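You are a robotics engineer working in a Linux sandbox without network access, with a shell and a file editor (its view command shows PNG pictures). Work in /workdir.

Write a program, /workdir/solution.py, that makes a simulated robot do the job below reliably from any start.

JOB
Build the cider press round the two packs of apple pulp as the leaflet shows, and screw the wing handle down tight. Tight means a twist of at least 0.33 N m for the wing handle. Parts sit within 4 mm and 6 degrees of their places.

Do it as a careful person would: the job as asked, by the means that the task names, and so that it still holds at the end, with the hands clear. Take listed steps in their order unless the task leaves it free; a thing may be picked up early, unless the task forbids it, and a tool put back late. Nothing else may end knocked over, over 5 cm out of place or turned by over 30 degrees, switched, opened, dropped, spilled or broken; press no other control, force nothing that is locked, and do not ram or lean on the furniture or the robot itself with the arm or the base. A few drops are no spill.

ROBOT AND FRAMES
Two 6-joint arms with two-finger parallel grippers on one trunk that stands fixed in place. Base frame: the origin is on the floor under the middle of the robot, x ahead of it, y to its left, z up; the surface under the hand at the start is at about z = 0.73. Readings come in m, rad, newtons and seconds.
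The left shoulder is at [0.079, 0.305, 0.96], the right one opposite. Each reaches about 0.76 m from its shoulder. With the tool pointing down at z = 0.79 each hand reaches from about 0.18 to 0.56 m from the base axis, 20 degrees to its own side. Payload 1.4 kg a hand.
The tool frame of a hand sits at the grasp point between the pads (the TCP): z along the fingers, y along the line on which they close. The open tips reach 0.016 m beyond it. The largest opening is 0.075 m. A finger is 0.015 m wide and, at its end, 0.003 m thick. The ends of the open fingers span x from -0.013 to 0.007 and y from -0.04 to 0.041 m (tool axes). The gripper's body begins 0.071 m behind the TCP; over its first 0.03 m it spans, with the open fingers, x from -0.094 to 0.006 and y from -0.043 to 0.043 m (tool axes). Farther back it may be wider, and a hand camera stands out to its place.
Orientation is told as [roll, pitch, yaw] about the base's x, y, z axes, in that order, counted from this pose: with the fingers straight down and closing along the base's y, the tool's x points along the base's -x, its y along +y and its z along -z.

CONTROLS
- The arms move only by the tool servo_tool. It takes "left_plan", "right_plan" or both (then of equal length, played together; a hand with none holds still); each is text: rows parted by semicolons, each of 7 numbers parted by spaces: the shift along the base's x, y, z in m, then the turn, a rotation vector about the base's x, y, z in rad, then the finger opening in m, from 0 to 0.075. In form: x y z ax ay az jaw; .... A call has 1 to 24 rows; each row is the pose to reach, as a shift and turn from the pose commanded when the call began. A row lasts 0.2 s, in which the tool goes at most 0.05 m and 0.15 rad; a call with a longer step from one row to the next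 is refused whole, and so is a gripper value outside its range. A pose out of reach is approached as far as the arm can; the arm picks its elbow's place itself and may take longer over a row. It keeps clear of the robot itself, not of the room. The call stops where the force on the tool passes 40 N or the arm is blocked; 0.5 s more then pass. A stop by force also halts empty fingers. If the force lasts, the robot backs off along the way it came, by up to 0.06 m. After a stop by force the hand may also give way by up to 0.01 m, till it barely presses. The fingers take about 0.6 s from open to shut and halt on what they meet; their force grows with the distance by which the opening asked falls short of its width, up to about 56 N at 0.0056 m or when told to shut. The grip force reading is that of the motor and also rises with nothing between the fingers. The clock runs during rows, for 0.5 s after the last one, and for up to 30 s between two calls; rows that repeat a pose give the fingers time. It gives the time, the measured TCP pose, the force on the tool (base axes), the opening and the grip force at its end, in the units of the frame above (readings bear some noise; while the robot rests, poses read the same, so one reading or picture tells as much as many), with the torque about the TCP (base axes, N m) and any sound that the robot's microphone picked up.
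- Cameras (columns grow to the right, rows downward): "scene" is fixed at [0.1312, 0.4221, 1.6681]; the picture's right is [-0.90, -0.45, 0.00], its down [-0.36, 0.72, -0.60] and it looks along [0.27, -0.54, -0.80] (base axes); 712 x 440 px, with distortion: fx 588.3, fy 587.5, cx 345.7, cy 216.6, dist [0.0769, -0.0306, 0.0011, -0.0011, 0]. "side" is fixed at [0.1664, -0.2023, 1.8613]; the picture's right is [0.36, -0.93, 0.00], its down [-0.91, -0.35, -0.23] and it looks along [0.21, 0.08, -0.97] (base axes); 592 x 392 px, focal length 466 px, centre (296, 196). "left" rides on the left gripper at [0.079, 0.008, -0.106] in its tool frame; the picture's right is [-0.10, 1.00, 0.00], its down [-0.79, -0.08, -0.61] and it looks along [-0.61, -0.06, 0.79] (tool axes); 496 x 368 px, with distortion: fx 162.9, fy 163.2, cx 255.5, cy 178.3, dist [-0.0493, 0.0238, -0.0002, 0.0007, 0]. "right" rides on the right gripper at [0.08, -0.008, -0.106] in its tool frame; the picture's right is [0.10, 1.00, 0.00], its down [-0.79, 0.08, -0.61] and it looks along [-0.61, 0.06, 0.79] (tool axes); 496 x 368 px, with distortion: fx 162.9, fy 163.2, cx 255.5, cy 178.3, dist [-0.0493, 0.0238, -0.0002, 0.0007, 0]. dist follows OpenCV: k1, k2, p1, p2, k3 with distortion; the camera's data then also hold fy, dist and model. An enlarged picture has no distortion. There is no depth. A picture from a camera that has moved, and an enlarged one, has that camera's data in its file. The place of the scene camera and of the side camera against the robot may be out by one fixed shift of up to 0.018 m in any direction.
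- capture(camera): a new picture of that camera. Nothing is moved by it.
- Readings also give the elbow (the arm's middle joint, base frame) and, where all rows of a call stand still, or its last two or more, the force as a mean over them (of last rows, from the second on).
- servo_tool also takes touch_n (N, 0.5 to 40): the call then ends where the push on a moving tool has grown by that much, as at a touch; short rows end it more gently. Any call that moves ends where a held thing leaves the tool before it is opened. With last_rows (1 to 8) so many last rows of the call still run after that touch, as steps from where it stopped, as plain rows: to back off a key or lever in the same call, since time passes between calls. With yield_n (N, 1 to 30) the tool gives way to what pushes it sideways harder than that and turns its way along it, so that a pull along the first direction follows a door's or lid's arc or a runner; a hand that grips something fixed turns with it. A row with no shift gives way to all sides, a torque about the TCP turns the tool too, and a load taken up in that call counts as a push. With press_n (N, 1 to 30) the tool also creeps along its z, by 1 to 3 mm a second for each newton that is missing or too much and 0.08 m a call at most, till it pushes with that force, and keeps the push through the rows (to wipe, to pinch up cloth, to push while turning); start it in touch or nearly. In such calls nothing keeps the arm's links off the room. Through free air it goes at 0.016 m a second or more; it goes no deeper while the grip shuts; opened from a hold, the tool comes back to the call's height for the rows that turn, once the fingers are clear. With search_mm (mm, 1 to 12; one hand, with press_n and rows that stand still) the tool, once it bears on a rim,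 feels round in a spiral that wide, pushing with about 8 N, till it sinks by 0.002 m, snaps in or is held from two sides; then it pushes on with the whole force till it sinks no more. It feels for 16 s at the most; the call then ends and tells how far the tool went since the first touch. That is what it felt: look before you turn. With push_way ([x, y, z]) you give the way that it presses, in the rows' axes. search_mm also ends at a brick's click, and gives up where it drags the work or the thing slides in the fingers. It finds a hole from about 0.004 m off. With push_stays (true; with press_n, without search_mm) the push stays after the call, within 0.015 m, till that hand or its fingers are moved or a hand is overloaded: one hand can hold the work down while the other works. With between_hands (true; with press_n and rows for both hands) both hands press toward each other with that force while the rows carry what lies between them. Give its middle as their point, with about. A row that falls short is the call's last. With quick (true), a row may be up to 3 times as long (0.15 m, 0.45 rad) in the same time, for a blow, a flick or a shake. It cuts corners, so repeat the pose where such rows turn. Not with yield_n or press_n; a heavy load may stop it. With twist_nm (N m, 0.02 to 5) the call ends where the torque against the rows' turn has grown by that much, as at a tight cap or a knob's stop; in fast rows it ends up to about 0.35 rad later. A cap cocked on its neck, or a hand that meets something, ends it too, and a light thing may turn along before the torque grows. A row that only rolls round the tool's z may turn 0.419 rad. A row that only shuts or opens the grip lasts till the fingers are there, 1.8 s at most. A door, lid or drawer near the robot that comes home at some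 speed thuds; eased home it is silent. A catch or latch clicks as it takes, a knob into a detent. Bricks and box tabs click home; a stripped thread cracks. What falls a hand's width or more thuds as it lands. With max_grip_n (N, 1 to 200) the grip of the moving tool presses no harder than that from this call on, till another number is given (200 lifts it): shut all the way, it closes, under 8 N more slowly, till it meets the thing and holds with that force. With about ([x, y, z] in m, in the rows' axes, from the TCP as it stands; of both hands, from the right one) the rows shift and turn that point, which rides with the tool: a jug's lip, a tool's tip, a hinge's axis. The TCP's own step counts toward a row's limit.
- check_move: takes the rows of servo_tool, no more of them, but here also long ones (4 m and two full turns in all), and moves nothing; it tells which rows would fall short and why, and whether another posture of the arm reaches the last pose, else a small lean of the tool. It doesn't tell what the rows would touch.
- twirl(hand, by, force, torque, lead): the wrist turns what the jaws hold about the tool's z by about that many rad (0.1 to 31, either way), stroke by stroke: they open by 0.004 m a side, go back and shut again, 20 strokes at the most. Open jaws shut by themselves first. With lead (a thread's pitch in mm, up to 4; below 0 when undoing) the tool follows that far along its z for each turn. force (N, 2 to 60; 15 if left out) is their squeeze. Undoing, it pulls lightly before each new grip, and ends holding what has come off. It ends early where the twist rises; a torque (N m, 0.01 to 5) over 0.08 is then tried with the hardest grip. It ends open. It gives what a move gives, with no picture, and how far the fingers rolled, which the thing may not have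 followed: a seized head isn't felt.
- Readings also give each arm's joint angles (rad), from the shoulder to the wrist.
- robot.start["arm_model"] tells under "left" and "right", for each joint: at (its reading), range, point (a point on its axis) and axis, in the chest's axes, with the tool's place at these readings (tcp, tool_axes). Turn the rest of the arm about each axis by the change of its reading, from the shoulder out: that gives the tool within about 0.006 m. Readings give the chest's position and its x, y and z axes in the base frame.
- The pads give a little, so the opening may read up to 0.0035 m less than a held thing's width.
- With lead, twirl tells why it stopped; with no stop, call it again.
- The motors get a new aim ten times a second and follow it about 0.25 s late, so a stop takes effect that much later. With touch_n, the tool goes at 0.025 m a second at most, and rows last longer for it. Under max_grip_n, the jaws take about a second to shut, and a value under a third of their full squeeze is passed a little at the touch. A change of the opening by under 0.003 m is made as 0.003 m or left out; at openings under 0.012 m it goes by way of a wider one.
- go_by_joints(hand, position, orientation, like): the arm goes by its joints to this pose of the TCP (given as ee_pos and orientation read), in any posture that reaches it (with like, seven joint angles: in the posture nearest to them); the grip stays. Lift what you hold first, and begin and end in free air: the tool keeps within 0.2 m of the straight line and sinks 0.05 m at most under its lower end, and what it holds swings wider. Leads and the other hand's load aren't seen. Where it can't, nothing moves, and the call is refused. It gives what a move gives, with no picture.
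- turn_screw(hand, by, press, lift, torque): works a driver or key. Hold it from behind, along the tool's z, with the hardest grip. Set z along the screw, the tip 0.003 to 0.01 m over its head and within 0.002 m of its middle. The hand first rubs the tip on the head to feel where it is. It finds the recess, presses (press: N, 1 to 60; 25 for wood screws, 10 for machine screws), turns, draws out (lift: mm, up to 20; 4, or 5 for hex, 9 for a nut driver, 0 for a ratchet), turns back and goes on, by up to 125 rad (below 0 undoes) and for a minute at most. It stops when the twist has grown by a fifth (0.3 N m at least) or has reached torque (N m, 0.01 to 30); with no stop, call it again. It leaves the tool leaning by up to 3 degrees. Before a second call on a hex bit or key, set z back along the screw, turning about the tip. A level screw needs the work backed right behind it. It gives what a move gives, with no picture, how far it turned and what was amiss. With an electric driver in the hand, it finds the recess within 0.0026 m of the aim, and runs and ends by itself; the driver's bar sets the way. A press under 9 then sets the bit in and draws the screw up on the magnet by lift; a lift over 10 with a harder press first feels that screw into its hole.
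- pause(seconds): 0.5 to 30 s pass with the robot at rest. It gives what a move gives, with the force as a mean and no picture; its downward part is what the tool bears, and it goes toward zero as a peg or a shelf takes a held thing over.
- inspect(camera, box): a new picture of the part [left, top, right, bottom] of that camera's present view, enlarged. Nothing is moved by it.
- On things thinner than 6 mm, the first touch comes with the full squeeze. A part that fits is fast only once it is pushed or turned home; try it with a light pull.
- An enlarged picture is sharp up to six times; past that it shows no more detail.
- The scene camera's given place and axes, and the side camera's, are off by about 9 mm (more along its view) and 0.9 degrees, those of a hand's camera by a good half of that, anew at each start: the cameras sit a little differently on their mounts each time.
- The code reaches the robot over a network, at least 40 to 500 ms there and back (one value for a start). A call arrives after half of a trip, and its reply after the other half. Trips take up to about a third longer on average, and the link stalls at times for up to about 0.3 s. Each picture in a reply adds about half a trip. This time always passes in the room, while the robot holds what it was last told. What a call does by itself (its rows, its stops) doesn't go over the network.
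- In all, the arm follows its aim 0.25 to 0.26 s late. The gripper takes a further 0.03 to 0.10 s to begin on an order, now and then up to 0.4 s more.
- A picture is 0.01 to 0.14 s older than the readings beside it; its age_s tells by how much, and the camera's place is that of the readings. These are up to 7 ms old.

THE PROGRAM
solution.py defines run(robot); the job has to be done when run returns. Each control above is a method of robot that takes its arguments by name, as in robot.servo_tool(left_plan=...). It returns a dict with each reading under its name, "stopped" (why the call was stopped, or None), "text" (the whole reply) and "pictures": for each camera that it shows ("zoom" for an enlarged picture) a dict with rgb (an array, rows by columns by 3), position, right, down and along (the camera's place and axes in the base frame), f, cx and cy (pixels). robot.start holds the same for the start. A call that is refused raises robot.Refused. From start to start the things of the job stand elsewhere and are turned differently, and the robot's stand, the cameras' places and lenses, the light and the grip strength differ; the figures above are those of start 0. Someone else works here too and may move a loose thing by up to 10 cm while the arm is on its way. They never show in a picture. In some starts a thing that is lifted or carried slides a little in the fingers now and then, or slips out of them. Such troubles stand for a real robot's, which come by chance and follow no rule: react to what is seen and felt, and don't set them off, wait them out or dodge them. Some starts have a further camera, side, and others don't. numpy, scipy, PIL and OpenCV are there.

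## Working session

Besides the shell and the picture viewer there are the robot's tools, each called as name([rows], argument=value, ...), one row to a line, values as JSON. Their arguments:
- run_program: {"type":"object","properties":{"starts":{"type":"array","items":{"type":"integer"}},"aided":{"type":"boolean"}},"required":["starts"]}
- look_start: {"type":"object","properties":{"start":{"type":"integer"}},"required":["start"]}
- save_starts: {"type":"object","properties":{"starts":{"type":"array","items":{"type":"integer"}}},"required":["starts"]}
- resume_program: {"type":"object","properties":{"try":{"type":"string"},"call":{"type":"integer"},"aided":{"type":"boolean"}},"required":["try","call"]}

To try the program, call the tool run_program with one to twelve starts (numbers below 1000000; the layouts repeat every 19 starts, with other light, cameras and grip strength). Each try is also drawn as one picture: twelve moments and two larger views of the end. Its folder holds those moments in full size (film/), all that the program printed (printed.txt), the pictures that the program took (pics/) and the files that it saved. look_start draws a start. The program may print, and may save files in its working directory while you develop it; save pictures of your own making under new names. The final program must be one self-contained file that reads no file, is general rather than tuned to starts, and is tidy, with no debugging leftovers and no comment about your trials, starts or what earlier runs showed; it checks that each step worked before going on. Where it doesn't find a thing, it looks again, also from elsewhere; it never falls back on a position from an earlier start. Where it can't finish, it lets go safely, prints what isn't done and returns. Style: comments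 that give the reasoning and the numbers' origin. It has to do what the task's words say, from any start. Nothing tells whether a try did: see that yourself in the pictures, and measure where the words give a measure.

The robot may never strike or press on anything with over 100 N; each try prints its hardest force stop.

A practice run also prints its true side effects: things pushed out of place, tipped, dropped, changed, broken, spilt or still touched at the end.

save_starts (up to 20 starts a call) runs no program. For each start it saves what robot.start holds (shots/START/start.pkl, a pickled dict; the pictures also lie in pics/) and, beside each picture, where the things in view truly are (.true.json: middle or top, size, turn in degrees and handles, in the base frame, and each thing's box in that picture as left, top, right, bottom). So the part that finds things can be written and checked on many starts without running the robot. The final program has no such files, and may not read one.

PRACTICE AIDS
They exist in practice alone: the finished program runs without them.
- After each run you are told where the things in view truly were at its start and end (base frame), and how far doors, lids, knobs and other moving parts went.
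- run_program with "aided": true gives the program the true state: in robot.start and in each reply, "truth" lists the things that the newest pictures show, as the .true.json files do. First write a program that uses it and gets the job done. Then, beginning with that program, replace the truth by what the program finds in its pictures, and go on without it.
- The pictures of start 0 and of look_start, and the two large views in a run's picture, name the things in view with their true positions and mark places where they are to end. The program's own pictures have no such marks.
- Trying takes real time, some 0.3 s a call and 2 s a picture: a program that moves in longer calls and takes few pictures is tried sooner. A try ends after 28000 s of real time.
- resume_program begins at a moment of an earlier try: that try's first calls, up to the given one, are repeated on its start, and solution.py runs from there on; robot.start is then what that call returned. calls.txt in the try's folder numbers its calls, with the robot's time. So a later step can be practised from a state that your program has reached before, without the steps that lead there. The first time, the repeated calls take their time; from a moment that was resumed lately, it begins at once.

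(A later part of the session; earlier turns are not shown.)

```bash
cd /workdir && cat src/m_work.py
```

```text
# ------------------------------------------------------------------ handling
WEIGHTS = {"pack": 2.7, "stave": 0.4, "hoop": 1.8, "plate": 0.5, "block": 0.6, "collar": 1.1, "wing": 2.4}    # N


def support(fits):
    """The share of good ones among the fits; one that saw little of the thing counts less."""
    return np.average([0] + [fit.good for fit in fits], weights=[0.1] + [min(fit.stretches, 20) for fit in fits])


class Worker:
    """Takes, carries and seats parts."""

    def __init__(self, cell, scout):
        self.cell, self.scout, self.width, self.doubtful = cell, scout, 0.0, []

    def shows(self, thing, base, point, enough, wider=False):
        """Measure a thing against `base`; returns whether it shows where it should, or with `wider` near there."""
        if (there := support(self.cell.measure(thing, base, point, enough)) > 0.45) or not wider:
            return there
        thing.loosen(spread6(6, 8), pose(None, thing.middle))
        pts = thing.middle + 1.4 * (apply(thing.T, thing.shape.points) - thing.middle)
        with self.cell.all_views(pts, [base] * isinstance(base, Thing)) as shots:
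            return support(self.cell.reconcile(thing, shots)) > 0.55

    def make_room(self, arm, postures, pts):
        """Have the other arm out of the way of an arm's postures, with its camera on the points."""
        cell, other = self.cell, self.cell.other(arm)
        shun = [(shape, T) for shape, poses in arm.bodies(postures, np.full(len(postures), 0.075)) for T in poses]
        frames = other.stand @ links(other.hand, other.q[None])
        if (other.room(other.q[None], 0.075, shun, 0.03)[0] < 0.03 or shadow(cell, frames, pts)[0] > 0.2
                or sight(cell.cameras[other.hand], frames, pts)[0].min() == 0):
            park(cell, other, pts, shun)

    def set_fingers(self, arm, opening):
        """Change the opening, first drawing the hand away if the fingers would sweep over something."""
        if abs(arm.opening - opening) < 0.002:
            return
        sweep = np.linspace(arm.opening, opening, 4)
        for back, up in ((0, 0), (0, 0.03), (0.03, 0.03), (0, 0.06), (0.05, 0.06), (0.08, 0.1)):
            T = shifted(arm.T, [-back, 0, up])
            q, reserve = arm.solve(T)
            if reserve > 0.02 and arm.room(np.tile(q, (4, 1)), sweep, self.cell.obstacles(arm), 0.006).min() >= 0.006:
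                if up:
                    travel(self.cell, arm, T)
                break
        arm.fingers(opening)

    def holds(self, arm):
        # The pads give by up to 3.5 mm, and packs are lumpy.
        return max(self.width - 0.008, 0.3 * self.width) < arm.opening < self.width + 0.005

    def grasp(self, call):
        """Close the fingers on a part."""
        arm, thing, grip = call.arm, call.station.thing, call.grip
        thing.relabel(call.turn)
        self.set_fingers(arm, call.opening)
        travel(self.cell, arm, shifted(thing.T @ grip, call.off))
        for share, within in ((0.45, 0.002), (0, 0.0012)):
            thing.loosen(spread6([1.5, 1.5, 0.3], [0.3, 0.3, 1.5]), pose(None, thing.middle))
            if not self.shows(thing, arm, grip[:3, 3], within):
                raise Trouble(f"the {thing.name} is not where it was")
            arm.settle(shifted(thing.T @ grip, share * call.off), within)
        self.width = call.width
        arm.fingers(0)
        if not self.holds(arm):
            arm.fingers(call.opening)
            arm.line(shifted(arm.T, call.off))
            raise Trouble(f"the fingers have missed the {thing.name}")

    def take(self, call):
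        cell, arm, thing, grip = self.cell, call.arm, call.station.thing, call.grip
        self.grasp(call)
        # Closing, the pads have centred the part and turned it flat against them, unless they meet it aslant.
        thing.attach(arm)
        thing.loosen(spread6([1, 4, 1], [4, 2, 4]), arm.T)
        A, rough, aslant = adjoint(inv(grip)), 1 + 1000 * thing.kind.rough, np.abs(grip[:3, 1]).max() < 0.99
        firm = 1 / spread6([4, 0.4 * rough, 4], np.array([0.6 * rough, 6, 0.6 * rough]) + 4 * aslant) ** 2
        cell.belief.fuse(thing, arm, inv(grip), A.T @ np.diag(firm) @ A)
        arm.held, arm.load = thing, (WEIGHTS[thing.name], apply(thing.local, thing.shape.middle))
        arm.line(shifted(arm.T, call.station.lift), 0.008)

    def in_hand(self, call, base, enough):
        """Measure the held part against `base`; returns the call as it suits the way the part now sits."""
        arm, thing = call.arm, call.arm.held
        # It may have slid between the pads, or turned about the line on which they close.
        thing.loosen(spread6([1.5, 0.1, 1.5], [0.3, 2, 0.3]), arm.T)
        if not (self.holds(arm) and self.shows(thing, base, thing.shape.middle * [1, 1, 0], enough, wider=True)):
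            raise Trouble(f"the {thing.name} is not in the fingers as it was")
        shift, turn = gap(inv(thing.local), call.grip)
        if norm(shift) > 0.003 or norm(turn) > 3 * DEG:
            call = call.station.as_held(arm)
        if call is None:
            raise Trouble(f"the {thing.name} has shifted too far in the fingers")
        return call

    def carry(self, call):
        """Bring the held part over its place."""
        call = self.in_hand(call, call.arm, 0.002)
        travel(self.cell, call.arm, call.tool(call.station.lift))
        return self.in_hand(call, call.station.base, 0.001)

    def hover(self, call, height, within):
        """Hold the part just at `height` over its place."""
        arm, T = call.arm, call.tool(height * UP)
        if norm(gap(arm.T, T)[1]) > 0.25:
            # It has shifted in the fingers, and the hand must come from another side.
            travel(self.cell, arm, call.tool(call.station.lift))
            self.shows(arm.held, call.station.base, arm.held.shape.middle, 0.001)
        arm.settle(call.tool(height * UP), within, apply(arm.held.local, arm.held.shape.middle * [1, 1, 0]))

    def lower(self, call, height, steer):
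        """Lower the held part to `height` over its place; returns if it got there.

        If it catches, it is pushed and shaken a little, and `steer`, the aim's offset, is changed against its error.
        """
        arm, foot, push = call.arm, call.arm.held.shape.middle * [1, 1, 0], 0.0
        for k, radius in enumerate((0, 0, 0.0015, 0.003, 0)):
            if call.height() < height + 0.002:
                break
            # The joints' friction holds the hand back by some millimetres, so it is then asked to go deeper.
            depth = height - 0.003 * k
            if k > 1 or (k and call.height() > height + 0.005):
                # A lower aim alone would bend the wrist and cock the part, so the push is put in as a force.
                depth, push = call.height() - 0.002, 1.5 * k
                if 0 < call.station.entry < call.height() + 0.002:
                    # It stands on the rim, where it slides only under a light push.
                    push = 1.0
                    steer[:2] -= np.clip((apply(arm.held.T, foot) - apply(call.T, foot))[:2] / 2, -0.0015, 0.0015)
            aim = arm.aim_for(call.tool(steer + depth * UP), -push * UP, apply(arm.held.local, foot))
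            circle = [shifted(aim, radius * rz(a)[:, 0]) for a in np.arange(9) * math.pi / 4] if radius else []
            arm.move([*circle, aim], 0.004)
        there = call.height() < height + 0.002
        if push:
            arm.move([arm.aim_for(call.tool(steer + call.height() * UP))], 0.008)
        return there

    def put(self, call, careful=True):
        """Set the held part down in its place, and let go; with care, only as long as it shows in the fingers."""
        arm, thing, seat, base = call.arm, call.arm.held, call.station.seat, call.station.base
        entry, steer = max(call.station.entry, call.drop), np.zeros(3)
        for _ in range(4):
            self.hover(call, entry + 0.006, 0.0012)
            with contextlib.suppress(*[Trouble] * (not careful)):
                call = self.in_hand(call, base, 0.0005 if call.station.entry else 0.0015)
            self.hover(call, entry + 0.004, 0.0007)
            arm.trim -= arm.stale_trim()
            if all(self.lower(call, height - 0.001, steer) for height in (max(entry - 0.006, call.drop), call.drop)):
                if seat and seat.name == "wing":
                    self.start_thread(call)
                return self.let_go(call)
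            arm.line(call.tool((entry + 0.008) * UP), 0.008)
            # What it caught on stands loose, and may have been pushed.
            base.loosen(spread6([2, 2, 0], [0, 0, 0.5]))
            steer *= 0.5
        raise Trouble(f"the {thing.name} won't go home")

    def start_thread(self, call):
        """Press the held wing handle on the spindle, and turn it by up to a quarter so that the thread takes."""
        arm, hub = call.arm, apply(call.arm.held.local, [0, 0, 0])
        stroke = screwed(arm.T, self.cell.pan.T[:3, 3], np.arange(0, 91, 5) * DEG)
        q, reserve = arm.solve(stroke)
        free = (reserve > STRETCH) & (arm.room(q, call.opening, self.cell.obstacles(arm), 0.004) > 0.002)
        stroke = stroke[:1 + np.cumprod(free[1:]).sum()]
        for tools in (stroke[:1], stroke):
            arm.move([arm.aim_for(T, -5 * UP, hub) for T in tools], 0.012)
        arm.move([arm.aim_for(arm.T)], 0.004)
        call.off = stroke[-1, :3, :3] @ stroke[0, :3, :3].T @ call.off

    def let_go(self, call):
        arm, thing = call.arm, call.arm.held
        # Relieved of the weight, the arm would spring up.
        before = arm.aim_for(arm.T)
        arm.load = 0.0, np.zeros(3)
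        arm.move([arm.aim_for(arm.T) @ inv(before) @ arm.aim], 0.008)
        fall, base = call.height(), call.station.base
        arm.release()
        thing.local = shifted(thing.T, -fall * UP)
        thing.loosen(spread6(1.5, 1.5))
        # It now lies level on what is under it; a camera alone can't tell its height from its distance as well.
        A, level = adjoint(inv(pose(None, thing.middle)) @ thing.T), 1 / spread6([np.inf, np.inf, 0.6], [1, 1, np.inf]) ** 2
        self.cell.belief.fuse(thing, base, inv(base.T) @ call.T @ pose(rz(yaw_of(inv(call.T) @ thing.T))), A.T @ np.diag(level) @ A)
        arm.fingers(call.opening)
        arm.retrim()
        arm.line(shifted(arm.T, call.off), 0.01)

    def misfit(self, thing, seat):
        """How far a part is from a seat, as a share of the 4 mm and 6 degrees that the job allows."""
        place = self.cell.pan.T @ seat.local
        if seat.name in ("collar", "wing"):
            turn = tilt_of(thing.T)
        else:
            turn = min(norm(gap(place @ T, thing.T)[1]) for T in thing.kind.turns)
        return max(norm(thing.middle - apply(place, thing.shape.middle)) / 0.004, turn / (6 * DEG))

    def lift_clear(self, arm):
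        """Draw the held part straight up, if it is still between others, in a slot or on the spindle."""
        thing = arm.held
        if room([(thing.shape, thing.T[None])], self.cell.obstacles(arm), 0.004)[0] < 0.004:
            with contextlib.suppress(Trouble):
                arm.line(shifted(arm.T, lift_of(self.cell, thing, thing.T)), 0.008)

    def set_down(self, arm):
        """Get rid of the held part at a free place: upright if the grip allows, else just as it is held."""
        cell, thing = self.cell, arm.held
        for up, drops in ((None, (0.001, 0.005)), (thing.T[2, :3], (0.002, 0.01, 0.025))):
            calls = [station.as_held(arm) for station in rests(cell, thing, cell.obstacles(), up, drops)]
            for call in sorted(filter(None, calls), key=lambda call: call.cost)[:3]:
                with contextlib.suppress(Trouble):
                    if arm.held and self.holds(arm):
                        travel(cell, arm, call.tool(call.station.lift))
                        self.put(call, careful=False)
            if not (arm.held and self.holds(arm)):
                return
        # With no way to a free place, it is left on whatever is right below.
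        q, reserve = arm.solve(tools := shifted(arm.T, np.outer(np.arange(0, -0.3, -0.003), UP)))
        free = (reserve > 0.02) & (arm.room(q, arm.opening, cell.obstacles(arm), 0.002, (thing.shape, thing.local)) > 0.001)
        with contextlib.suppress(Trouble):
            arm.line(tools[np.cumprod(free[1:]).sum()], 0.008)
        arm.fingers(arm.opening + 0.012)

    def withdraw(self, arm):
        """Raise the hand over all that may stand on the table."""
        up = max(0.04, TABLE_Z + 0.16 - arm.T[2, 3])
        for back in (0, 0.04, 0.08, 0.12, -0.04):
            with contextlib.suppress(Trouble):
                return travel(self.cell, arm, shifted(arm.T, [-back, 0, up]))

    def whereabouts(self, thing):
        """Look at a part that has been let go, and search for it if it isn't there; returns the part."""
        cell = self.cell
        # The pan and the boards stand loose, and may have been nudged.
        for base in (cell.pan, *cell.boards()):
            base.loosen(spread6([0.3, 0.3, 0], [0, 0, 0.15]))
        return thing if self.shows(thing, cell.pan, thing.shape.middle, 0.0007, wider=True) else find_again(self.scout, thing)

    def recover(self, arm, thing):
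        """After a mishap, empty the hand and draw it away."""
        if arm.held and self.holds(arm):
            self.lift_clear(arm)
            self.set_down(arm)
        slipped = arm.held and arm.opening < self.width and not self.holds(arm)
        arm.release()
        if slipped:
            self.cell.forget(thing)
        self.withdraw(arm)

    def move_on(self, first, second):
        """Take a part from one call to the other; returns the part, wherever it has got to."""
        arm, thing, ends, places = first.arm, first.station.thing, [first.postures(), second.postures()], [first.T, second.T]
        try:
            self.make_room(arm, np.vstack([*ends, np.linspace(ends[0][1], ends[1][1], 6)]), apply(second.T, thing.shape.corners))
            self.take(first)
            self.put(self.carry(second))
        except Trouble:
            thing.kind.mistrust(first.grip)
            self.recover(arm, thing)
            return find_again(self.scout, thing, places)
        return self.whereabouts(thing)

    def stand_up(self, pack):
        """Give a pack on its flat side the next of the pushes that stand it up; returns it."""
        cell = self.cell
        way, arm, R = best_righting(cell, pack)
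        tools, board = way.tools(R), way.board
        try:
            self.make_room(arm, arm.solve(tools)[0], apply(pack.T, pack.shape.corners))
            self.set_fingers(arm, 0)
            travel(cell, arm, shifted(tools[0], 0.03 * UP))
            if not self.shows(pack, arm, way.spot, 0.002) or norm(pack.middle - apply(way.course[0], pack.shape.middle)) > 0.004:
                return pack
            arm.settle(tools[0], 0.002)
            pack.reset(None, way.poses[-1], spread6(3, 3))
            way.push(arm, R)
            arm.line(tools[-1], 0.008)
        except Trouble:
            pack.loosen(spread6(3, 3))
        self.withdraw(arm)
        # The board is loose, and may have slid a little with all that stands on it.
        for thing in cell.things:
            if thing not in (pack, board) and (np.abs(apply(inv(board.T), thing.middle)) < board.shape.high)[:2].all():
                thing.attach(board)
        board.loosen(spread6([3, 3, 0], [0, 0, 1]))
        cell.measure(board, cell.pan, board.shape.middle, 0.002)
        return pack

    def fill(self, seat):
        """Bring a part to a seat, by as many legs and tries as it takes; returns the part."""
        cell, part, misfit, near_misses = self.cell, None, np.inf, 0
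        for _ in range(16):
            loose = sorted((t for t in cell.things if t.name == seat.name and not t.fitted), key=lambda t: t is not part)
            if leg := plan(cell, loose, seat, part):
                part = self.move_on(*leg)
            elif misfit > 2 and (flat := [t for t in loose if on_flat_side(t)]):
                part = self.whereabouts(self.stand_up(flat[0]))
            else:
                break
            misfit = self.misfit(part, seat)
            near_misses += misfit < 2
            # The cameras may be out by a fifth of what is allowed, but each new try is a risk, too.
            if misfit < 0.75 + 0.05 * near_misses or near_misses > 3:
                break
        if misfit > 2:
            raise Trouble(f"no {seat.name} could be brought to its place")
        if misfit > 1:
            self.doubtful.append(seat.name)
        part.fitted = True
        part.attach(cell.pan)
        return part
```

```bash
cd /workdir && cat src/l_unstick.py src/l_tip.py
```

```text
# ------------------------------------------------ a part that no grip reaches
SHOVE_STEP, SHOVE_STEPS = 0.015, 8
SHOVE_TURNS = np.array([pose(rz(way * DEG) @ ry(-lean * DEG) @ rz(roll * DEG) @ TOOL_DOWN) for lean in (0, 18, 32, 45)
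                        for way in range(0, 360, 30 if lean else 360) for roll in range(0, 360, 30)])


def ground_under(cell, pts):
    """The height of the table or board under each of the points."""
    heights = np.full(len(pts), TABLE_Z)
    for board in cell.boards():
        heights[(np.abs(apply(inv(board.T), pts)) < board.shape.high)[:, :2].all(1)] = board.T[2, 3] + BOARD
    return heights


def prospect(cell, thing, T):
    """What it would cost to begin with a part that lay at the pose T; infinite if no hand could."""
    with cell.belief.trial():
        thing.parent, thing.local = None, T
        if on_flat_side(thing):
            return best_righting(cell, thing)[0]
        station = source(cell, thing)
        for arm in cell.arms.values():
            station.examine(arm)
        return min(station.costs(arm).min() for arm in cell.arms.values())


def apart(kind, poses, T):
    """How far a part's corners are, at each of the poses, from where they are at the pose T."""
    corners = apply(poses, kind.shape.corners)
    return np.min([np.sqrt(((corners - other) ** 2).sum(2).mean(1)) for other in apply(T @ kind.alike, kind.shape.corners)], 0)


def havens(cell, thing, up, obstacles):
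    """A few of the nearest poses on level ground, no higher than the part is now, in which it could be taken."""
    poses = np.vstack([poses for _, poses in level_places(cell, thing.kind, up, 360)])
    poses = poses[apply(poses, thing.shape.corners)[..., 2].min(1) < apply(thing.T, thing.shape.points)[:, 2].min() + 0.004]
    poses = poses[np.argsort(apart(thing.kind, poses, thing.T))][:6000]
    poses, found = poses[room([(thing.shape, shifted(poses, 0.012 * UP))], obstacles, 0.008) >= 0.008], []
    for _ in range(150):
        if len(found) == 6 or not len(poses):
            break
        if prospect(cell, thing, poses[0]) < 2.5:
            found.append(poses[0])
        poses = poses[apart(thing.kind, poses, poses[0]) > 0.025]
    return found


def shoves(thing, rng, count=400):
    """Level pushes on a part, drawn at random: where the fingertip bears, its way, and the part's turn after each step."""
    shape, T = thing.shape, thing.T
    pts = rng.uniform(shape.low - 0.004, shape.high + 0.004, (20000, 3))
    normals = np.stack([shape.distance(pts + e) - shape.distance(pts - e) for e in 1e-5 * np.eye(3)], 1) / 2e-5
    spots, inward = pts - shape.distance(pts)[:, None] * normals, -normals @ T[:3, :3].T
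    # Near an edge or on a slope the tip would slide off.
    rim = min(0.008, 0.35 * (shape.high - shape.low).min())
    firm = (shape.distance(spots - rim * normals) < 0.0005 - rim) & (np.abs(inward[:, 2]) < 0.6)
    spots, facing = apply(T, spots[firm][:count]), np.angle(inward[firm][:count] @ [1, 1j, 0])
    ways = np.exp(1j * (facing + rng.uniform(-30, 30, len(spots)) * DEG))
    # With the ground's friction spread evenly under it, a part swings round the tip as a free body would.
    levers, turns = (spots - thing.middle) @ [1, 1j, 0], np.zeros((len(spots), SHOVE_STEPS + 1))
    inertia = 0.5 * (np.abs((apply(T, shape.points) - thing.middle) @ [1, 1j, 0]) ** 2).mean() + np.abs(levers) ** 2
    for k in range(SHOVE_STEPS):
        turns[:, k + 1] = turns[:, k] + SHOVE_STEP * (ways / (levers * np.exp(1j * turns[:, k])) * np.abs(levers) ** 2).imag / inertia
    # Beyond 45 degrees from the face's normal the tip slips, and the rest is unknown.
    turns[np.abs(np.angle(np.exp(1j * (facing[:, None] + turns)) / ways[:, None])) > 45 * DEG] = np.nan
    return spots, np.c_[ways.real, ways.imag, np.zeros(len(ways))], turns


def shove_tools(cell, thing, spot, way, length, obstacles):
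    """The best arm for a push and its tool's poses: over the start, at the start, and at the end; None if none can give it."""
    tips = np.array([[x, y, 0.016] for x in (-0.006, 0.005) for y in (-0.003, 0.003)]) @ SHOVE_TURNS[:, :3, :3].transpose(0, 2, 1)
    # The fingertips' lowest corner keeps level with the spot, and their foremost one goes through it.
    touch = shifted(SHOVE_TURNS, spot - tips.mean(1) - way * np.ptp(tips @ way, axis=1)[:, None] / 2)
    touch[:, 2, 3] = spot[2] - tips[..., 2].min(1)
    tools = shifted(touch[:, None], [0.03 * UP - 0.014 * way, -0.014 * way, length / 2 * way, length * way])
    choices = []
    for arm in cell.arms.values():
        q, reserve = arm.solve(tools)
        costs = 2 * np.maximum(1 - reserve.min(1) / 0.4, 0) ** 2 + 1 + touch[:, 2, 2]
        rows = np.nonzero((reserve.min(1) > 0.1) & (np.ptp(q, axis=1).max(1) < 1))[0]
        if len(rows):
            rows = rows[room(hand_bodies(tools[rows, 1], np.zeros(len(rows))), [(thing.shape, thing.T)], 0.004) > 0.003]
            rows = rows[np.argsort(costs[rows])[:40]]
        if len(rows):
            gaps = arm.room(q[rows].reshape(-1, 6), 0, obstacles, 0.008).reshape(len(rows), -1).min(1)
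            choices += [(cost, arm, tools[k][[0, 1, 3]]) for k, cost in zip(rows, costs[rows] + tightness(gaps))]
    cost, *best = min(choices, key=lambda choice: choice[0], default=[np.inf])
    return best if cost < np.inf else None


def best_shove(cell, thing, rng):
    """The push that brings a part nearest to where it could be taken: the arm, its tool's poses, and the part's pose after it."""
    shape, obstacles, up = thing.shape, cell.obstacles(skip=[thing]), thing.T[2, :3]
    up = np.sign(up) * (np.abs(up) == np.abs(up).max())
    spots, ways, turns = shoves(thing, rng)
    push, step = np.nonzero(np.cumprod(np.isfinite(turns), 1)[:, 1:])
    lengths = (step + 1) * SHOVE_STEP
    poses = np.array([turned(thing.T, a * UP, spot) for a, spot in zip(turns[push, step + 1], spots[push])]).reshape(-1, 4, 4)
    poses = shifted(poses, lengths[:, None] * ways[push])
    # The part must run into nothing, and keep off the table's edge.
    gaps = room([(shape, shifted(np.vstack([poses, thing.T[None]]), 0.003 * UP))], obstacles, 0.002)
    middles, free = apply(poses, shape.middle[None])[:, 0], np.zeros((len(spots), SHOVE_STEPS), bool)
    free[push, step] = (gaps[:-1] > min(gaps[-1], 0) - 0.002) & (middles[:, 0] > min(cell.front() + 0.06, thing.middle[0]))
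    # One that leans on something is likely to end up level.
    ends = np.array([pose(rz(yaw_of(T @ inv(resting(shape, up))))) for T in poses]).reshape(-1, 4, 4) @ resting(shape, up)
    ends = shifted(ends, np.c_[middles[:, :2], ground_under(cell, middles)])
    costs = np.min([apart(thing.kind, ends, T) for T in havens(cell, thing, up, obstacles)] or [middles[:, 0]], 0) + 0.1 * lengths
    costs[np.cumprod(free, 1)[push, step] == 0] = np.inf
    choices = []
    while len(choices) < 12 and costs.min(initial=np.inf) < np.inf:
        k = costs.argmin()
        if hand := shove_tools(cell, thing, spots[push[k]], ways[push[k]], lengths[k], obstacles):
            choices.append((costs[k] + 0.01 * min(prospect(cell, thing, ends[k]), 4), *hand, ends[k]))
        # Much the same pushes needn't be tried.
        alike = (np.linalg.norm(spots - spots[push[k]], axis=1) < 0.01) & (ways @ ways[push[k]] > math.cos(15 * DEG))
        costs[alike[push] & (step >= step[k] - bool(hand))] = np.inf
    if not choices:
        raise Trouble(f"a {thing.name} lies where no hand can get at it")
    return min(choices, key=lambda choice: choice[0])[1:]


# --------------------------------------------------- a pack on its flat side
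def on_flat_side(thing):
    return thing.name == "pack" and thing.T[2, 0] > 0.8


class Righting:
    """A way to stand up a pack that lies on its flat side, where it is too wide to grip and no finger gets under it.

    The shut fingers bear on one end. A first push takes the pack up to a board's edge and swings it round
    the corner that touches, till it is square to the edge. A second one tips it over the edge onto the board.
    `edge` is a frame on the board's upper edge with x pointing inward; `end` is the pack's z at the end that leads.
    """

    HEIGHT = 0.028    # of the fingertip over the flat side; the higher, the less it relies on friction
    # N toward the pivot, which gives the friction (a board slides at about 4), and along the way (half the weight).
    PRESS, DRAG = 3.5, 1.5

    def __init__(self, pack, board, edge, end):
        self.pack, self.board, self.edge = pack, board, edge
        self.spot = np.array([PACK_FLAT + self.HEIGHT, 0, PACK_H - end])
        self.heading = pack.T[:3, :3] @ unit([0, 0, end - self.spot[2]])
        ahead, aside, _ = self.heading @ edge[:3, :3]
        self.skew = math.atan2(aside, ahead)
        corners = apply(pack.T, [[PACK_FLAT + BOARD, side * 0.045, end] for side in (1, -1)])
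        depths = apply(inv(edge), corners)[:, 0]
        self.run = -depths.max() / max(ahead, 0.1)
        corner = corners[depths.argmax()] + self.run * self.heading
        up_to = shifted(pack.T, np.outer(np.linspace(0, 1, 4), self.run * self.heading))
        round_to = [turned(up_to[-1], -a * UP, corner) for a in np.linspace(0, self.skew, 7)]
        over = [turned(round_to[-1], a * DEG * edge[:3, 1], edge[:3, 3]) for a in range(0, 91, 6)]
        self.course = np.array([*up_to, *round_to, *over])
        self.square = abs(self.skew) < 4 * DEG and self.run < 0.005
        # The pack's poses in the push that is due, and the point about which it turns.
        self.poses = self.course[11:] if self.square else self.course[:11]
        self.pivot = apply(over[0], [PACK_FLAT + BOARD, 0, end]) if self.square else corner

    def tip(self, R):
        """The foremost place on the end of the shut fingers, for a tool that is turned as R."""
        return np.r_[np.clip(4 * self.heading @ R, -1, 1)[:2] * [0.005, 0.003], 0.016]

    def tools(self, R):
        """The tool's poses: before the push, all through it, and after it."""
        tools = shifted(pose(R, -R @ self.tip(R)), apply(self.poses, self.spot[None])[:, 0])
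        outward = (self.poses[[0, -1], :3, 2]) * (1 if self.spot[2] else -1)
        return np.array([shifted(tools[0], 0.012 * outward[0]), *tools, shifted(tools[-1], 0.02 * outward[1])])

    def push(self, arm, R):
        """Give the push step by step, so that the force has time to build up."""
        tip, tools = self.tip(R), self.tools(R)[1:-1]
        spots, extra, sink = apply(tools, tip[None])[:, 0], 0.0, 0.0
        # Once the pack is over its pivot, its weight no longer holds it back.
        drags = self.DRAG * np.cos(np.linspace(0, math.pi / 2, len(spots)) * self.square)
        for tool, spot, along, drag in zip(tools, spots, map(unit, np.gradient(spots, axis=0)), drags):
            inward = unit(self.pivot - spot)
            # Bearing down more steeply it may press harder, but from about 8 N on the soft wrist would buckle.
            press = self.PRESS / max(norm(inward[:2]), 0.65) * inward
            for _ in range(3):
                arm.move([arm.aim_for(shifted(tool, sink * inward), press + (drag + extra) * along, tip)], 0.006)
                # The tip follows a pack that sinks, and pushes harder on one that lags: about 25 mm take a newton.
                miss = (apply(arm.T, tip) - spot) * self.square
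                sink, extra = np.clip(miss @ inward, -0.006, 0.008), np.clip(extra - 40 * miss @ along, -1, 1.5)
                if miss @ along > -0.005:
                    break


def best_righting(cell, pack):
    """The cost of the best way to stand a pack up at any edge of a board, that way, the arm, and the turn of its tool."""
    obstacles, choices = cell.obstacles(skip=[pack]), []
    for board, side, end in itertools.product(cell.boards(), range(4), (0, PACK_H)):
        facing = rz(side * math.pi / 2)
        half_depth, half_length, _ = np.abs(board.shape.high @ facing)
        way = Righting(pack, board, board.T @ pose(facing, facing @ [-half_depth, 0, BOARD]), end)
        along = apply(inv(way.edge) @ way.course[-1], pack.shape.middle)[1]
        if (abs(way.skew) > 60 * DEG or not -0.015 < way.run < 0.1 or abs(along) > half_length - 0.02
                or room([(pack.shape, shifted(way.course, 0.01 * UP))], obstacles, 0.002).min() < -0.003):
            continue
        for arm, lean, aside, roll in itertools.product(cell.arms.values(), (0, 12, 25, 40), (0, -15, 15, -30, 30), range(0, 360, 15)):
            R = rz(yaw_of(way.edge) + way.skew / 2) @ ry(-lean * DEG) @ rx(aside * DEG) @ rz(roll * DEG) @ TOOL_DOWN
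            tools = way.tools(R)
            q, reserve = arm.solve(np.vstack([tools, shifted(tools[:1], 0.03 * UP)]))
            if reserve.min() > 0.1 and room(hand_bodies(tools[1:2], np.zeros(1)), [(pack.shape, pack.T)], 0.002)[0] > -0.002:
                cost = tightness(arm.room(q[::2], 0, obstacles, 0.008).min()) + 2 * max(0, 1 - reserve.min() / 0.5) ** 2
                choices.append((cost + abs(way.skew) + 20 * way.run + (abs(aside) + abs(lean - 25)) / 150, way, arm, R))
    return min(choices, key=lambda choice: choice[0], default=[np.inf])
```

```bash
cd /workdir && cat dm/s5.py dm/s4.py dm/sum4.py; cat dm/model.py; cat exp/wbase.py; cat src/z_job.py
```

```text
# shove until solvable, in my own model.  s5.py tag ids...
import sys; sys.path.insert(0,'/workdir/dm')
from model import *
import model, s4
def solvable(c,th,seat):
    if on_flat_side(th): return 'right' if best_righting(c,th)[0]<np.inf else None
    if prospect(c,th,th.T)==np.inf: return None
    cost,legs=best_way(c,[th],seat)
    return '%d legs %.1f'%(len(legs),cost) if legs else None
s4.solvable=solvable
def simulate(c,th,tools,rng):
    g='';A=''
    for side in (1,-1):
        for j,(s,_) in enumerate(FINGERS[side].solids):
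            A+='<mesh name="f%d_%d" vertex="%s"/>'%(side+1,j,f(verts(s))); g+='<geom type="mesh" mesh="f%d_%d" friction="0.7 .005 .0001" contype="2" conaffinity="2" density="20000"/>'%(side+1,j)
    T0=shifted(tools[0],rng.normal(size=3)*[.0015,.0015,.001]); R=T0[:3,:3]
    J=''.join('<joint type="slide" axis="%s" stiffness="500" damping="60"/>'%f(e) for e in R)
    m=build(c,[th],rng.uniform(.4,.6),A,'<body name="hand" gravcomp="1" pos="%s" quat="%s">%s%s</body>'%(f(T0[:3,3]),quat(T0),J,g))
    d=mujoco.MjData(m); out=tools[2]+(tools[0]-tools[1])
    def go(a,b,n,guard=False):
        for s in np.linspace(0,1,n):
            m.qpos_spring[7:]=(a+(b-a)*s)[:3,3]-tools[0][:3,3]; mujoco.mj_step(m,d,10)
            if guard and norm(d.qpos[7:]-m.qpos_spring[7:])>0.016: break
        return a+(b-a)*s
    go(tools[0],tools[1],40); e=go(tools[1],tools[2],150,True); b=e.copy(); b[:3,3]-=0.012*unit(tools[2][:3,3]-tools[1][:3,3]); go(e,b,20); go(b,shifted(b,0.08*UP),60); mujoco.mj_step(m,d,500)
    q=d.qpos[3:7]; return pose(Rotation.from_quat(np.r_[q[1:],q[0]]).as_matrix(),d.qpos[:3].copy())
def tell(th,T): return '%s %d %s'%(np.round(apply(T,th.shape.middle),3),wrap(math.atan2(T[1,2],T[0,2]),math.pi)/DEG,np.round(T[2,:3],1))
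if __name__=='__main__':
    D,_=s4.sample(sys.argv[1]); V=os.environ.get('V')
    for i in map(int,sys.argv[2:]):
        t0=time.time(); c,th,seat=s4.scene(D[i],True) or s4.scene(D[i]); rng=np.random.default_rng(i); r=None; trace=[th.T]; pushes=[]
        for k in range(7):
            if th.middle[2]<0.6: r='FLOOR'; break
            if (r:=solvable(c,th,seat)) or k==6: break
            try: arm,tools,end=best_shove(c,th,rng)
            except Trouble: r='FAIL stuck'; break
            th.local=simulate(c,th,tools,rng); trace.append(th.T); pushes.append(tools)
            if V: print('   ',arm.hand,'len',mm(norm((tools[2]-tools[1])[:3,3])),'want',tell(th,end),'got',tell(th,th.T),'%.0fs'%(time.time()-t0),flush=True)
        pickle.dump((trace,pushes),open('dm/trace_%d.pkl'%i,'wb'))
        print(i,s4.where(D[i]),'|',r or 'FAIL','after',k,'%.0fs'%(time.time()-t0),flush=True)
# planner on the fallen poses.  s4.py tag part/of [only failures of file]
import sys; sys.path.insert(0,'/workdir/dm')
from model import *
QUOTA={'stave':150,'pack':130,'hoop':36,'plate':50,'block':24,'collar':24,'wing':36}
def sample(tag):
    D=pickle.load(open('dm/drops_%s.pkl'%tag,'rb')); rng=np.random.default_rng(0); ids=[]
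    for name,n in QUOTA.items():
        k=[i for i,d in enumerate(D) if d[1]==name]; ids+=list(rng.choice(k,min(n,len(k)),replace=False))
    return D,sorted(map(int,ids))
def scene(d,late=False):
    p,name,T,F=d; c,seat,(a,b)=load(p); th=a.station.thing; th.parent,th.local=None,F
    if late:
        w,steps=load('runs/043_start%s/ck%s.pkl'%tuple(p.split('_')[1:3])); seats=steps[0]
        others=[t for t in c.things if t.name==name and not t.fitted and t is not th]
        if not others: return None
        for t,s in zip(others,seats): t.parent,t.local,t.fitted=None,c.pan.T@s.local,True
        seat=seats[-1]
    return c,th,seat
def solvable(c,th,seat):
    if on_flat_side(th):
        return 'right' if best_righting(c,th)[0]<np.inf else None
    cost,legs=best_way(c,[th],seat)
    return '%d legs %.1f'%(len(legs),cost) if legs else None
def judge(d):
    c,th,seat=scene(d)
    if th.middle[2]<0.6: return 'FLOOR'
    if r:=solvable(c,th,seat): return r
    if (s:=scene(d,True)) and (r:=solvable(*s)): return 'late '+r
    return 'FAIL'
def where(d):
    c,th,seat=scene(d); r=norm(apply(inv(c.pan.T),th.middle)[:2])
    on=[b.name for b in c.boards() if (np.abs(apply(inv(b.T),th.middle))<b.shape.high)[:2].all()]
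    return '%s %s up %s %s'%(d[0][7:-4],np.round(th.middle,3),np.round(th.T[2,:3],2),'pan r%.0f'%(r*1000) if r<0.115 else ''.join(on) or 'table')
if __name__=='__main__':
    tag=sys.argv[1]; part,of=map(int,sys.argv[2].split('/')); D,ids=sample(tag)
    if len(sys.argv)>3: ids=[int(l.split()[0]) for l in open(sys.argv[3]) if 'FAIL' in l and (len(sys.argv)<5 or sys.argv[4] in l)]
    for i in ids[part::of]:
        t=time.time(); r=judge(D[i]); print(i,where(D[i]),'|',r,'%.0fs'%(time.time()-t),flush=True)
import sys,re,collections,numpy as np
L=[l for f in sys.argv[1:] for l in open(f) if '|' in l]
C=collections.defaultdict(lambda:collections.defaultdict(lambda:[0,0]))
for l in L:
    name=l.split()[1].split('_')[-1]; up=np.array(re.search(r'up \[(.*?)\]',l).group(1).split(),float); k=np.abs(up).argmax()
    att=('+-'[int(up[k]<0)]+'xyz'[k]) if abs(up[k])>0.8 else 'lean'
    if name=='stave': att=att.lstrip('+-')
    key='floor' if 'FLOOR' in l else att+(' pan' if ' pan ' in l else '')
    C[name][key][0]+='FAIL' in l or 'FLOOR' in l; C[name][key][1]+=1
for n,d in C.items():
    a,b=np.sum(list(d.values()),0); print('%s fails %d/%d = %.0f%%:'%(n,a,b,100*a/b),', '.join('%s %d/%d'%(k,*v) for k,v in sorted(d.items(),key=lambda kv:-kv[1][1])))
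# my own rough drop model, built from my own shapes
import sys,time; sys.path.insert(0,'/workdir')
from devlib import *
import mujoco
from scipy.spatial import HalfspaceIntersection
from scipy.optimize import linprog
def verts(s):
    A,b=s.normals,s.offsets
    r=linprog([0,0,0,-1],A_ub=np.c_[A,np.linalg.norm(A,axis=1)],b_ub=b,bounds=[(None,None)]*4)
    return HalfspaceIntersection(np.c_[A,-b],r.x[:3]).intersections
def ring(r0,r1,z0,z1,n=20):
    a=np.linspace(0,2*math.pi,n+1)
    return [np.array([[r*math.cos(t),r*math.sin(t),z] for r in (r0,r1) for t in (a[k],a[k+1]) for z in (z0,z1)]) for k in range(n)]
_P={}
def pieces(name,shape):
    key=name if name not in ('board','rack') else id(shape)
    if key in _P: return _P[key]
    out=[]
    for s,h in shape.solids:
        if s.radius:
            z0,z1=-s.offsets[0],s.offsets[1]
            if h is not None and h.radius>0.02:
                out+=ring(h.radius,s.radius,max(z0,-h.offsets[0]),z1)
                if -h.offsets[0]>z0: out.append((s.radius,z0,-h.offsets[0],s.centre))
            else: out.append((s.radius,z0,z1,s.centre))
        else: out.append(verts(s))
    _P[key]=out; return out
def f(v): return ' '.join('%.6f'%x for x in np.ravel(v))
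def quat(T): q=Rotation.from_matrix(T[:3,:3]).as_quat(); return f(np.r_[q[3],q[:3]])
def build(c,moving,mu=0.6,A="",B=""):
    assets=[A];bodies=[]
    for k,t in enumerate(c.things):
        g=''; P=pieces(t.name,t.shape)
        for j,p in enumerate(P):
            if isinstance(p,tuple): g+='<geom type="cylinder" size="%f %f" pos="%s"/>'%(p[0],(p[2]-p[1])/2,f([*p[3],(p[1]+p[2])/2]))
            else: assets.append('<mesh name="m%d_%d" vertex="%s"/>'%(k,j,f(p))); g+='<geom type="mesh" mesh="m%d_%d"/>'%(k,j)
        if t in moving: g=g.replace('<geom','<geom contype="3" conaffinity="3"')
        bodies.append('<body name="b%d" pos="%s" quat="%s">%s%s</body>'%(k,f(t.T[:3,3]),quat(t.T),'<freejoint/>'*(t in moving),g))
    x0=c.front()
    xml='''<mujoco><option timestep="0.002" cone="elliptic" integrator="implicitfast"><flag multiccd="enable"/></option><default><geom friction="%f 0.005 0.0001" solref="0.008 1" density="800"/></default><asset>%s</asset><worldbody>
<geom type="box" size="0.5 1.2 0.02" pos="%f 0 %f"/><geom type="plane" size="3 3 .1"/>%s</worldbody></mujoco>'''%(mu,''.join(assets),x0+0.5,TABLE_Z-0.02,''.join(bodies)+B)
    return mujoco.MjModel.from_xml_string(xml)
def drop(m,c,th,T,v,w,seconds=2.5):
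    d=mujoco.MjData(m); q=Rotation.from_matrix(T[:3,:3]).as_quat()
    d.qpos[:7]=np.r_[T[:3,3],q[3],q[:3]]; wl=w@T[:3,:3]
    d.qvel[:6]=np.r_[v+np.cross(w,T[:3,3]-apply(T,th.shape.middle)),wl]
    for k in range(int(seconds/0.1)):
        mujoco.mj_step(m,d,50)
        if k>3 and np.abs(d.qvel).max()<0.02: break
    q=d.qpos[3:7]; return pose(Rotation.from_quat(np.r_[q[1:],q[0]]).as_matrix(),d.qpos[:3].copy())
def hold(c,a):
    """put arm and part in the state after take()"""
    arm,th=a.arm,a.station.thing
    th.parent,th.local=arm,inv(a.grip); arm.held=th; arm.opening=a.width
    arm.T=shifted(a.T@a.grip,a.station.lift); q=arm.solve(arm.T)[0]; arm.angles=arm.angles+q-arm.q; arm.q=q
def unhold(a,T):
    a.arm.held=None; th=a.station.thing; th.parent,th.local=None,T
def desc(c):
    T=c.T@c.grip; return '%s e%d o%d d%d c%.1f'%(np.round(T[:2,3],2),math.asin(min(1,-T[2,2]))/DEG,(c.opening-c.width)*1000,c.drop*1000,c.cost)
def state(call,tag):
    th=call.station.thing; arm=call.arm; R=call.T[:3,:3]; foot=th.shape.middle*[1,1,0]
    log(tag,'off',mm((apply(th.T,foot)-apply(call.T,foot))@R),dg(gap(call.T,th.T)[1]@R),'F',arm.force,'aim-read',mm(gap(arm.reading,arm.aim)[0]),'gap',mm(arm.opening),'t',REC.last['time_s'])
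def wrap_method(cls,name,before=None,after=None):
    f=getattr(cls,name)
    def g(self,*a,**k):
        if before: before(self,*a,**k)
        r=f(self,*a,**k)
        if after: after(r,self,*a,**k)
        return r
    setattr(cls,name,g)
_plan=plan
def plan(cell,things,seat,begun):
    t=time.process_time(); r=_plan(cell,things,seat,begun)
    if not r: log('PLAN none',seat.name,[(np.round(t.middle,3),np.round(t.T[2,:3],2)) for t in things][:2]); return r
    a,b=r
    log('PLAN',seat.name,int(yaw_of(seat.local)/DEG),'%s w%d z%d: %s > %s %s'%(a.arm.hand,a.width*1000,1000*apply(a.grip,[0,0,.006])[2],desc(a),desc(b),'SEAT' if b.station.seat else 'REST'),'fallen'*fallen(a.station.thing),'%.0fs'%(time.process_time()-t)); return a,b
def _taken(r,w,call):
    arm=call.arm; log('taken gap',mm(arm.opening),'width',mm(call.width),'F',arm.force,'aim-read',mm(gap(arm.reading,arm.aim)[0]),'grip',REC.last[arm.hand+'_grasp_force'])
wrap_method(Worker,'take',after=_taken)
def _inhand(r,w,call,*a):
    d,t=gap(np.eye(4),call.arm.held.local@call.grip); log('in hand',mm(d),dg(t),'' if r is call else 'REVISED '+desc(r)); state(r,'  ')
wrap_method(Worker,'in_hand',after=_inhand)
wrap_method(Worker,'lower',before=lambda w,call,h,st: state(call,'lower from'),after=lambda r,w,call,h,st: state(call,'lower to %.0f %s'%(h*1000,r)+(' steer %s'%mm(st[:2]) if st.any() else '')))
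def _seated(r,w,th,seat):
    P=w.cell.pan.T@seat.local; P=min([P@T for T in th.kind.turns],key=lambda T:norm(gap(T,th.T)[1]))
    if norm(P[:3,3]-th.T[:3,3])<0.05: log('SEATED' if r<0.8 else 'NOT SEATED',th.name,mm((th.middle-apply(P,th.shape.middle))@P[:3,:3]),dg(gap(P,th.T)[1]@P[:3,:3]),'t',REC.last['time_s'])
    else: log('NOT SEATED, rests at',np.round(th.middle,3),'up',np.round(th.T[2,:3],2))
wrap_method(Worker,'misfit',after=_seated)
_ex=Scout.examine
def examine(self,*a):
    t=Cell.track; Cell.track=_track
    try: return _ex(self,*a)
    finally: Cell.track=t
Scout.examine=examine
def resume():
    import glob
    run,n=open('/workdir/resume.txt').read().split(); REC.n=int(n)
    return load(glob.glob('/workdir/runs/%s*/ck%s.pkl'%(run,n))[0])
def begin(robot):
    if robot.start['time_s']>0: return resume()
    c=Cell(robot); sc=Scout(c); sc.set_out(); return Worker(c,sc),leaflet_steps()
def checkpoint(w,steps): save('ck%d.pkl'%REC.n,(w,steps),w.cell); log('CHECKPOINT')

wrap_method(Worker,'recover',before=lambda w,arm,thing: log('TROUBLE',str(sys.exc_info()[1])[:90],'held',bool(arm.held),'gap',mm(arm.opening),'at',np.round(thing.middle,3),'t',REC.last['time_s']))
_where=Worker.whereabouts
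def whereabouts(self,thing):
    was=thing.middle; r=_where(self,thing)
    if r is not thing or norm(r.middle-was)>0.006: log('TROUBLE over:','same' if r is thing else 'found anew','moved',mm(r.middle-was),'up',np.round(r.T[2,:3],2))
    return r
Worker.whereabouts=whereabouts
_fa=find_again
def find_again(scout,thing,guesses=()):
    was=thing.middle; r=_fa(scout,thing,guesses); log('TROUBLE hunted',r.name,'moved',mm(r.middle-was),'to',np.round(r.middle,3),'up',np.round(r.T[2,:3],2),'t',REC.last['time_s']); return r
wrap_method(Hunt,'best',after=lambda r,h,sc,name,g,spot: log('TROUBLE  rating %.2f'%r[0],name,len(h.shots),np.round(apply(r[1],h.cell.kinds[name].shape.middle),3),np.round(r[1][2,:3],2)))
_br=best_righting
def best_righting(cell,pack):
    way,arm,R=r=_br(cell,pack); log('PLAN righting',arm.hand,'skew',dg(way.skew),'run',mm(way.run),way.square,np.round(R[:,2],2)); return r
_WATCH=[]
def _moved(r,arm,*a):
    if _WATCH:
        tip=apply(arm.T,Handle.TIP)-_WATCH[0].wing.T[:3,3]; a=math.atan2(tip[1],tip[0])
        log('wing push at %.0f r %.1f z %.1f'%(a/DEG,1000*norm(tip[:2]),1000*tip[2]),'F',np.round(arm.force@rz(a),1))
wrap_method(Arm,'move',after=_moved)
for _n in ('crank','tighten'): wrap_method(Handle,_n,before=lambda h,*a:_WATCH.append(h),after=lambda r,h,*a:_WATCH.clear())
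wrap_method(Handle,'choose_push',after=lambda r,h: log('WING push',r[0].hand,np.round(r[1][:3,2],2),np.round(r[1][:3,0],2),'point',mm(r[2]),'dir',np.round(-r[3][:2,1],2)))
def _located(r,h):
    L=inv(h.cell.pan.T)@h.wing.T; log('WING at',mm(L[:3,3]),'yaw %.0f tilt %.1f gap %.1f'%(yaw_of(h.wing.T)/DEG,tilt_of(L)/DEG,1000*h.gap()),'pan',mm(h.cell.pan.T[:2,3]),dg(yaw_of(h.cell.pan.T)))
wrap_method(Handle,'locate',after=_located)
wrap_method(Handle,'choose_round',after=lambda r,h,z: log('WING round',r[0].hand,dg(r[1:3])))
wrap_method(Handle,'crank',after=lambda r,h,*a: log('WING cranked, stopped',r,'expect yaw %.0f'%(yaw_of(h.wing.T)/DEG)))
wrap_method(Handle,'tighten',after=lambda r,h: log('WING tight',r))
wrap_method(Worker,'start_thread',after=lambda r,w,call: log('WING started',mm((inv(w.cell.pan.T)@call.arm.held.T)[:3,3]),'stroke',dg(gap(call.arm.held.T,call.T)[1][2])))


# ------------------------------------------------------------------- the job
def stand_clear(worker):
    """Set down whatever a hand still holds, and take both hands away from the press."""
    cell = worker.cell
    for arm in cell.arms.values():
        with contextlib.suppress(Trouble, cell.robot.Refused):
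            if arm.held and worker.holds(arm):
                worker.set_down(arm)
            arm.release()
            if cell.pan:
                park(cell, arm, patch(cell.pan.T[:3, 3], 0.1, 0.1, 0.2))


def run(robot):
    cell = Cell(robot)
    worker = Worker(cell, Scout(cell))
    steps = leaflet_steps()
    try:
        worker.scout.set_out()
        while steps:
            seats = stave_order(cell, steps[0]) if steps[0][0].name == "stave" else steps[0]
            for seat in seats:
                part = worker.fill(seat)
            if part.name == "wing":
                Handle(worker, part).screw_down()
            del steps[0]
        print("The press is built and the wing handle is tight.")
    except (Trouble, robot.Refused) as trouble:
        print(f"Stopped, as {trouble}. Not done: " + ", ".join(seats[0].name for seats in steps))
    if worker.doubtful:
        print("Not quite in place: " + ", ".join(worker.doubtful))
    stand_clear(worker)
```

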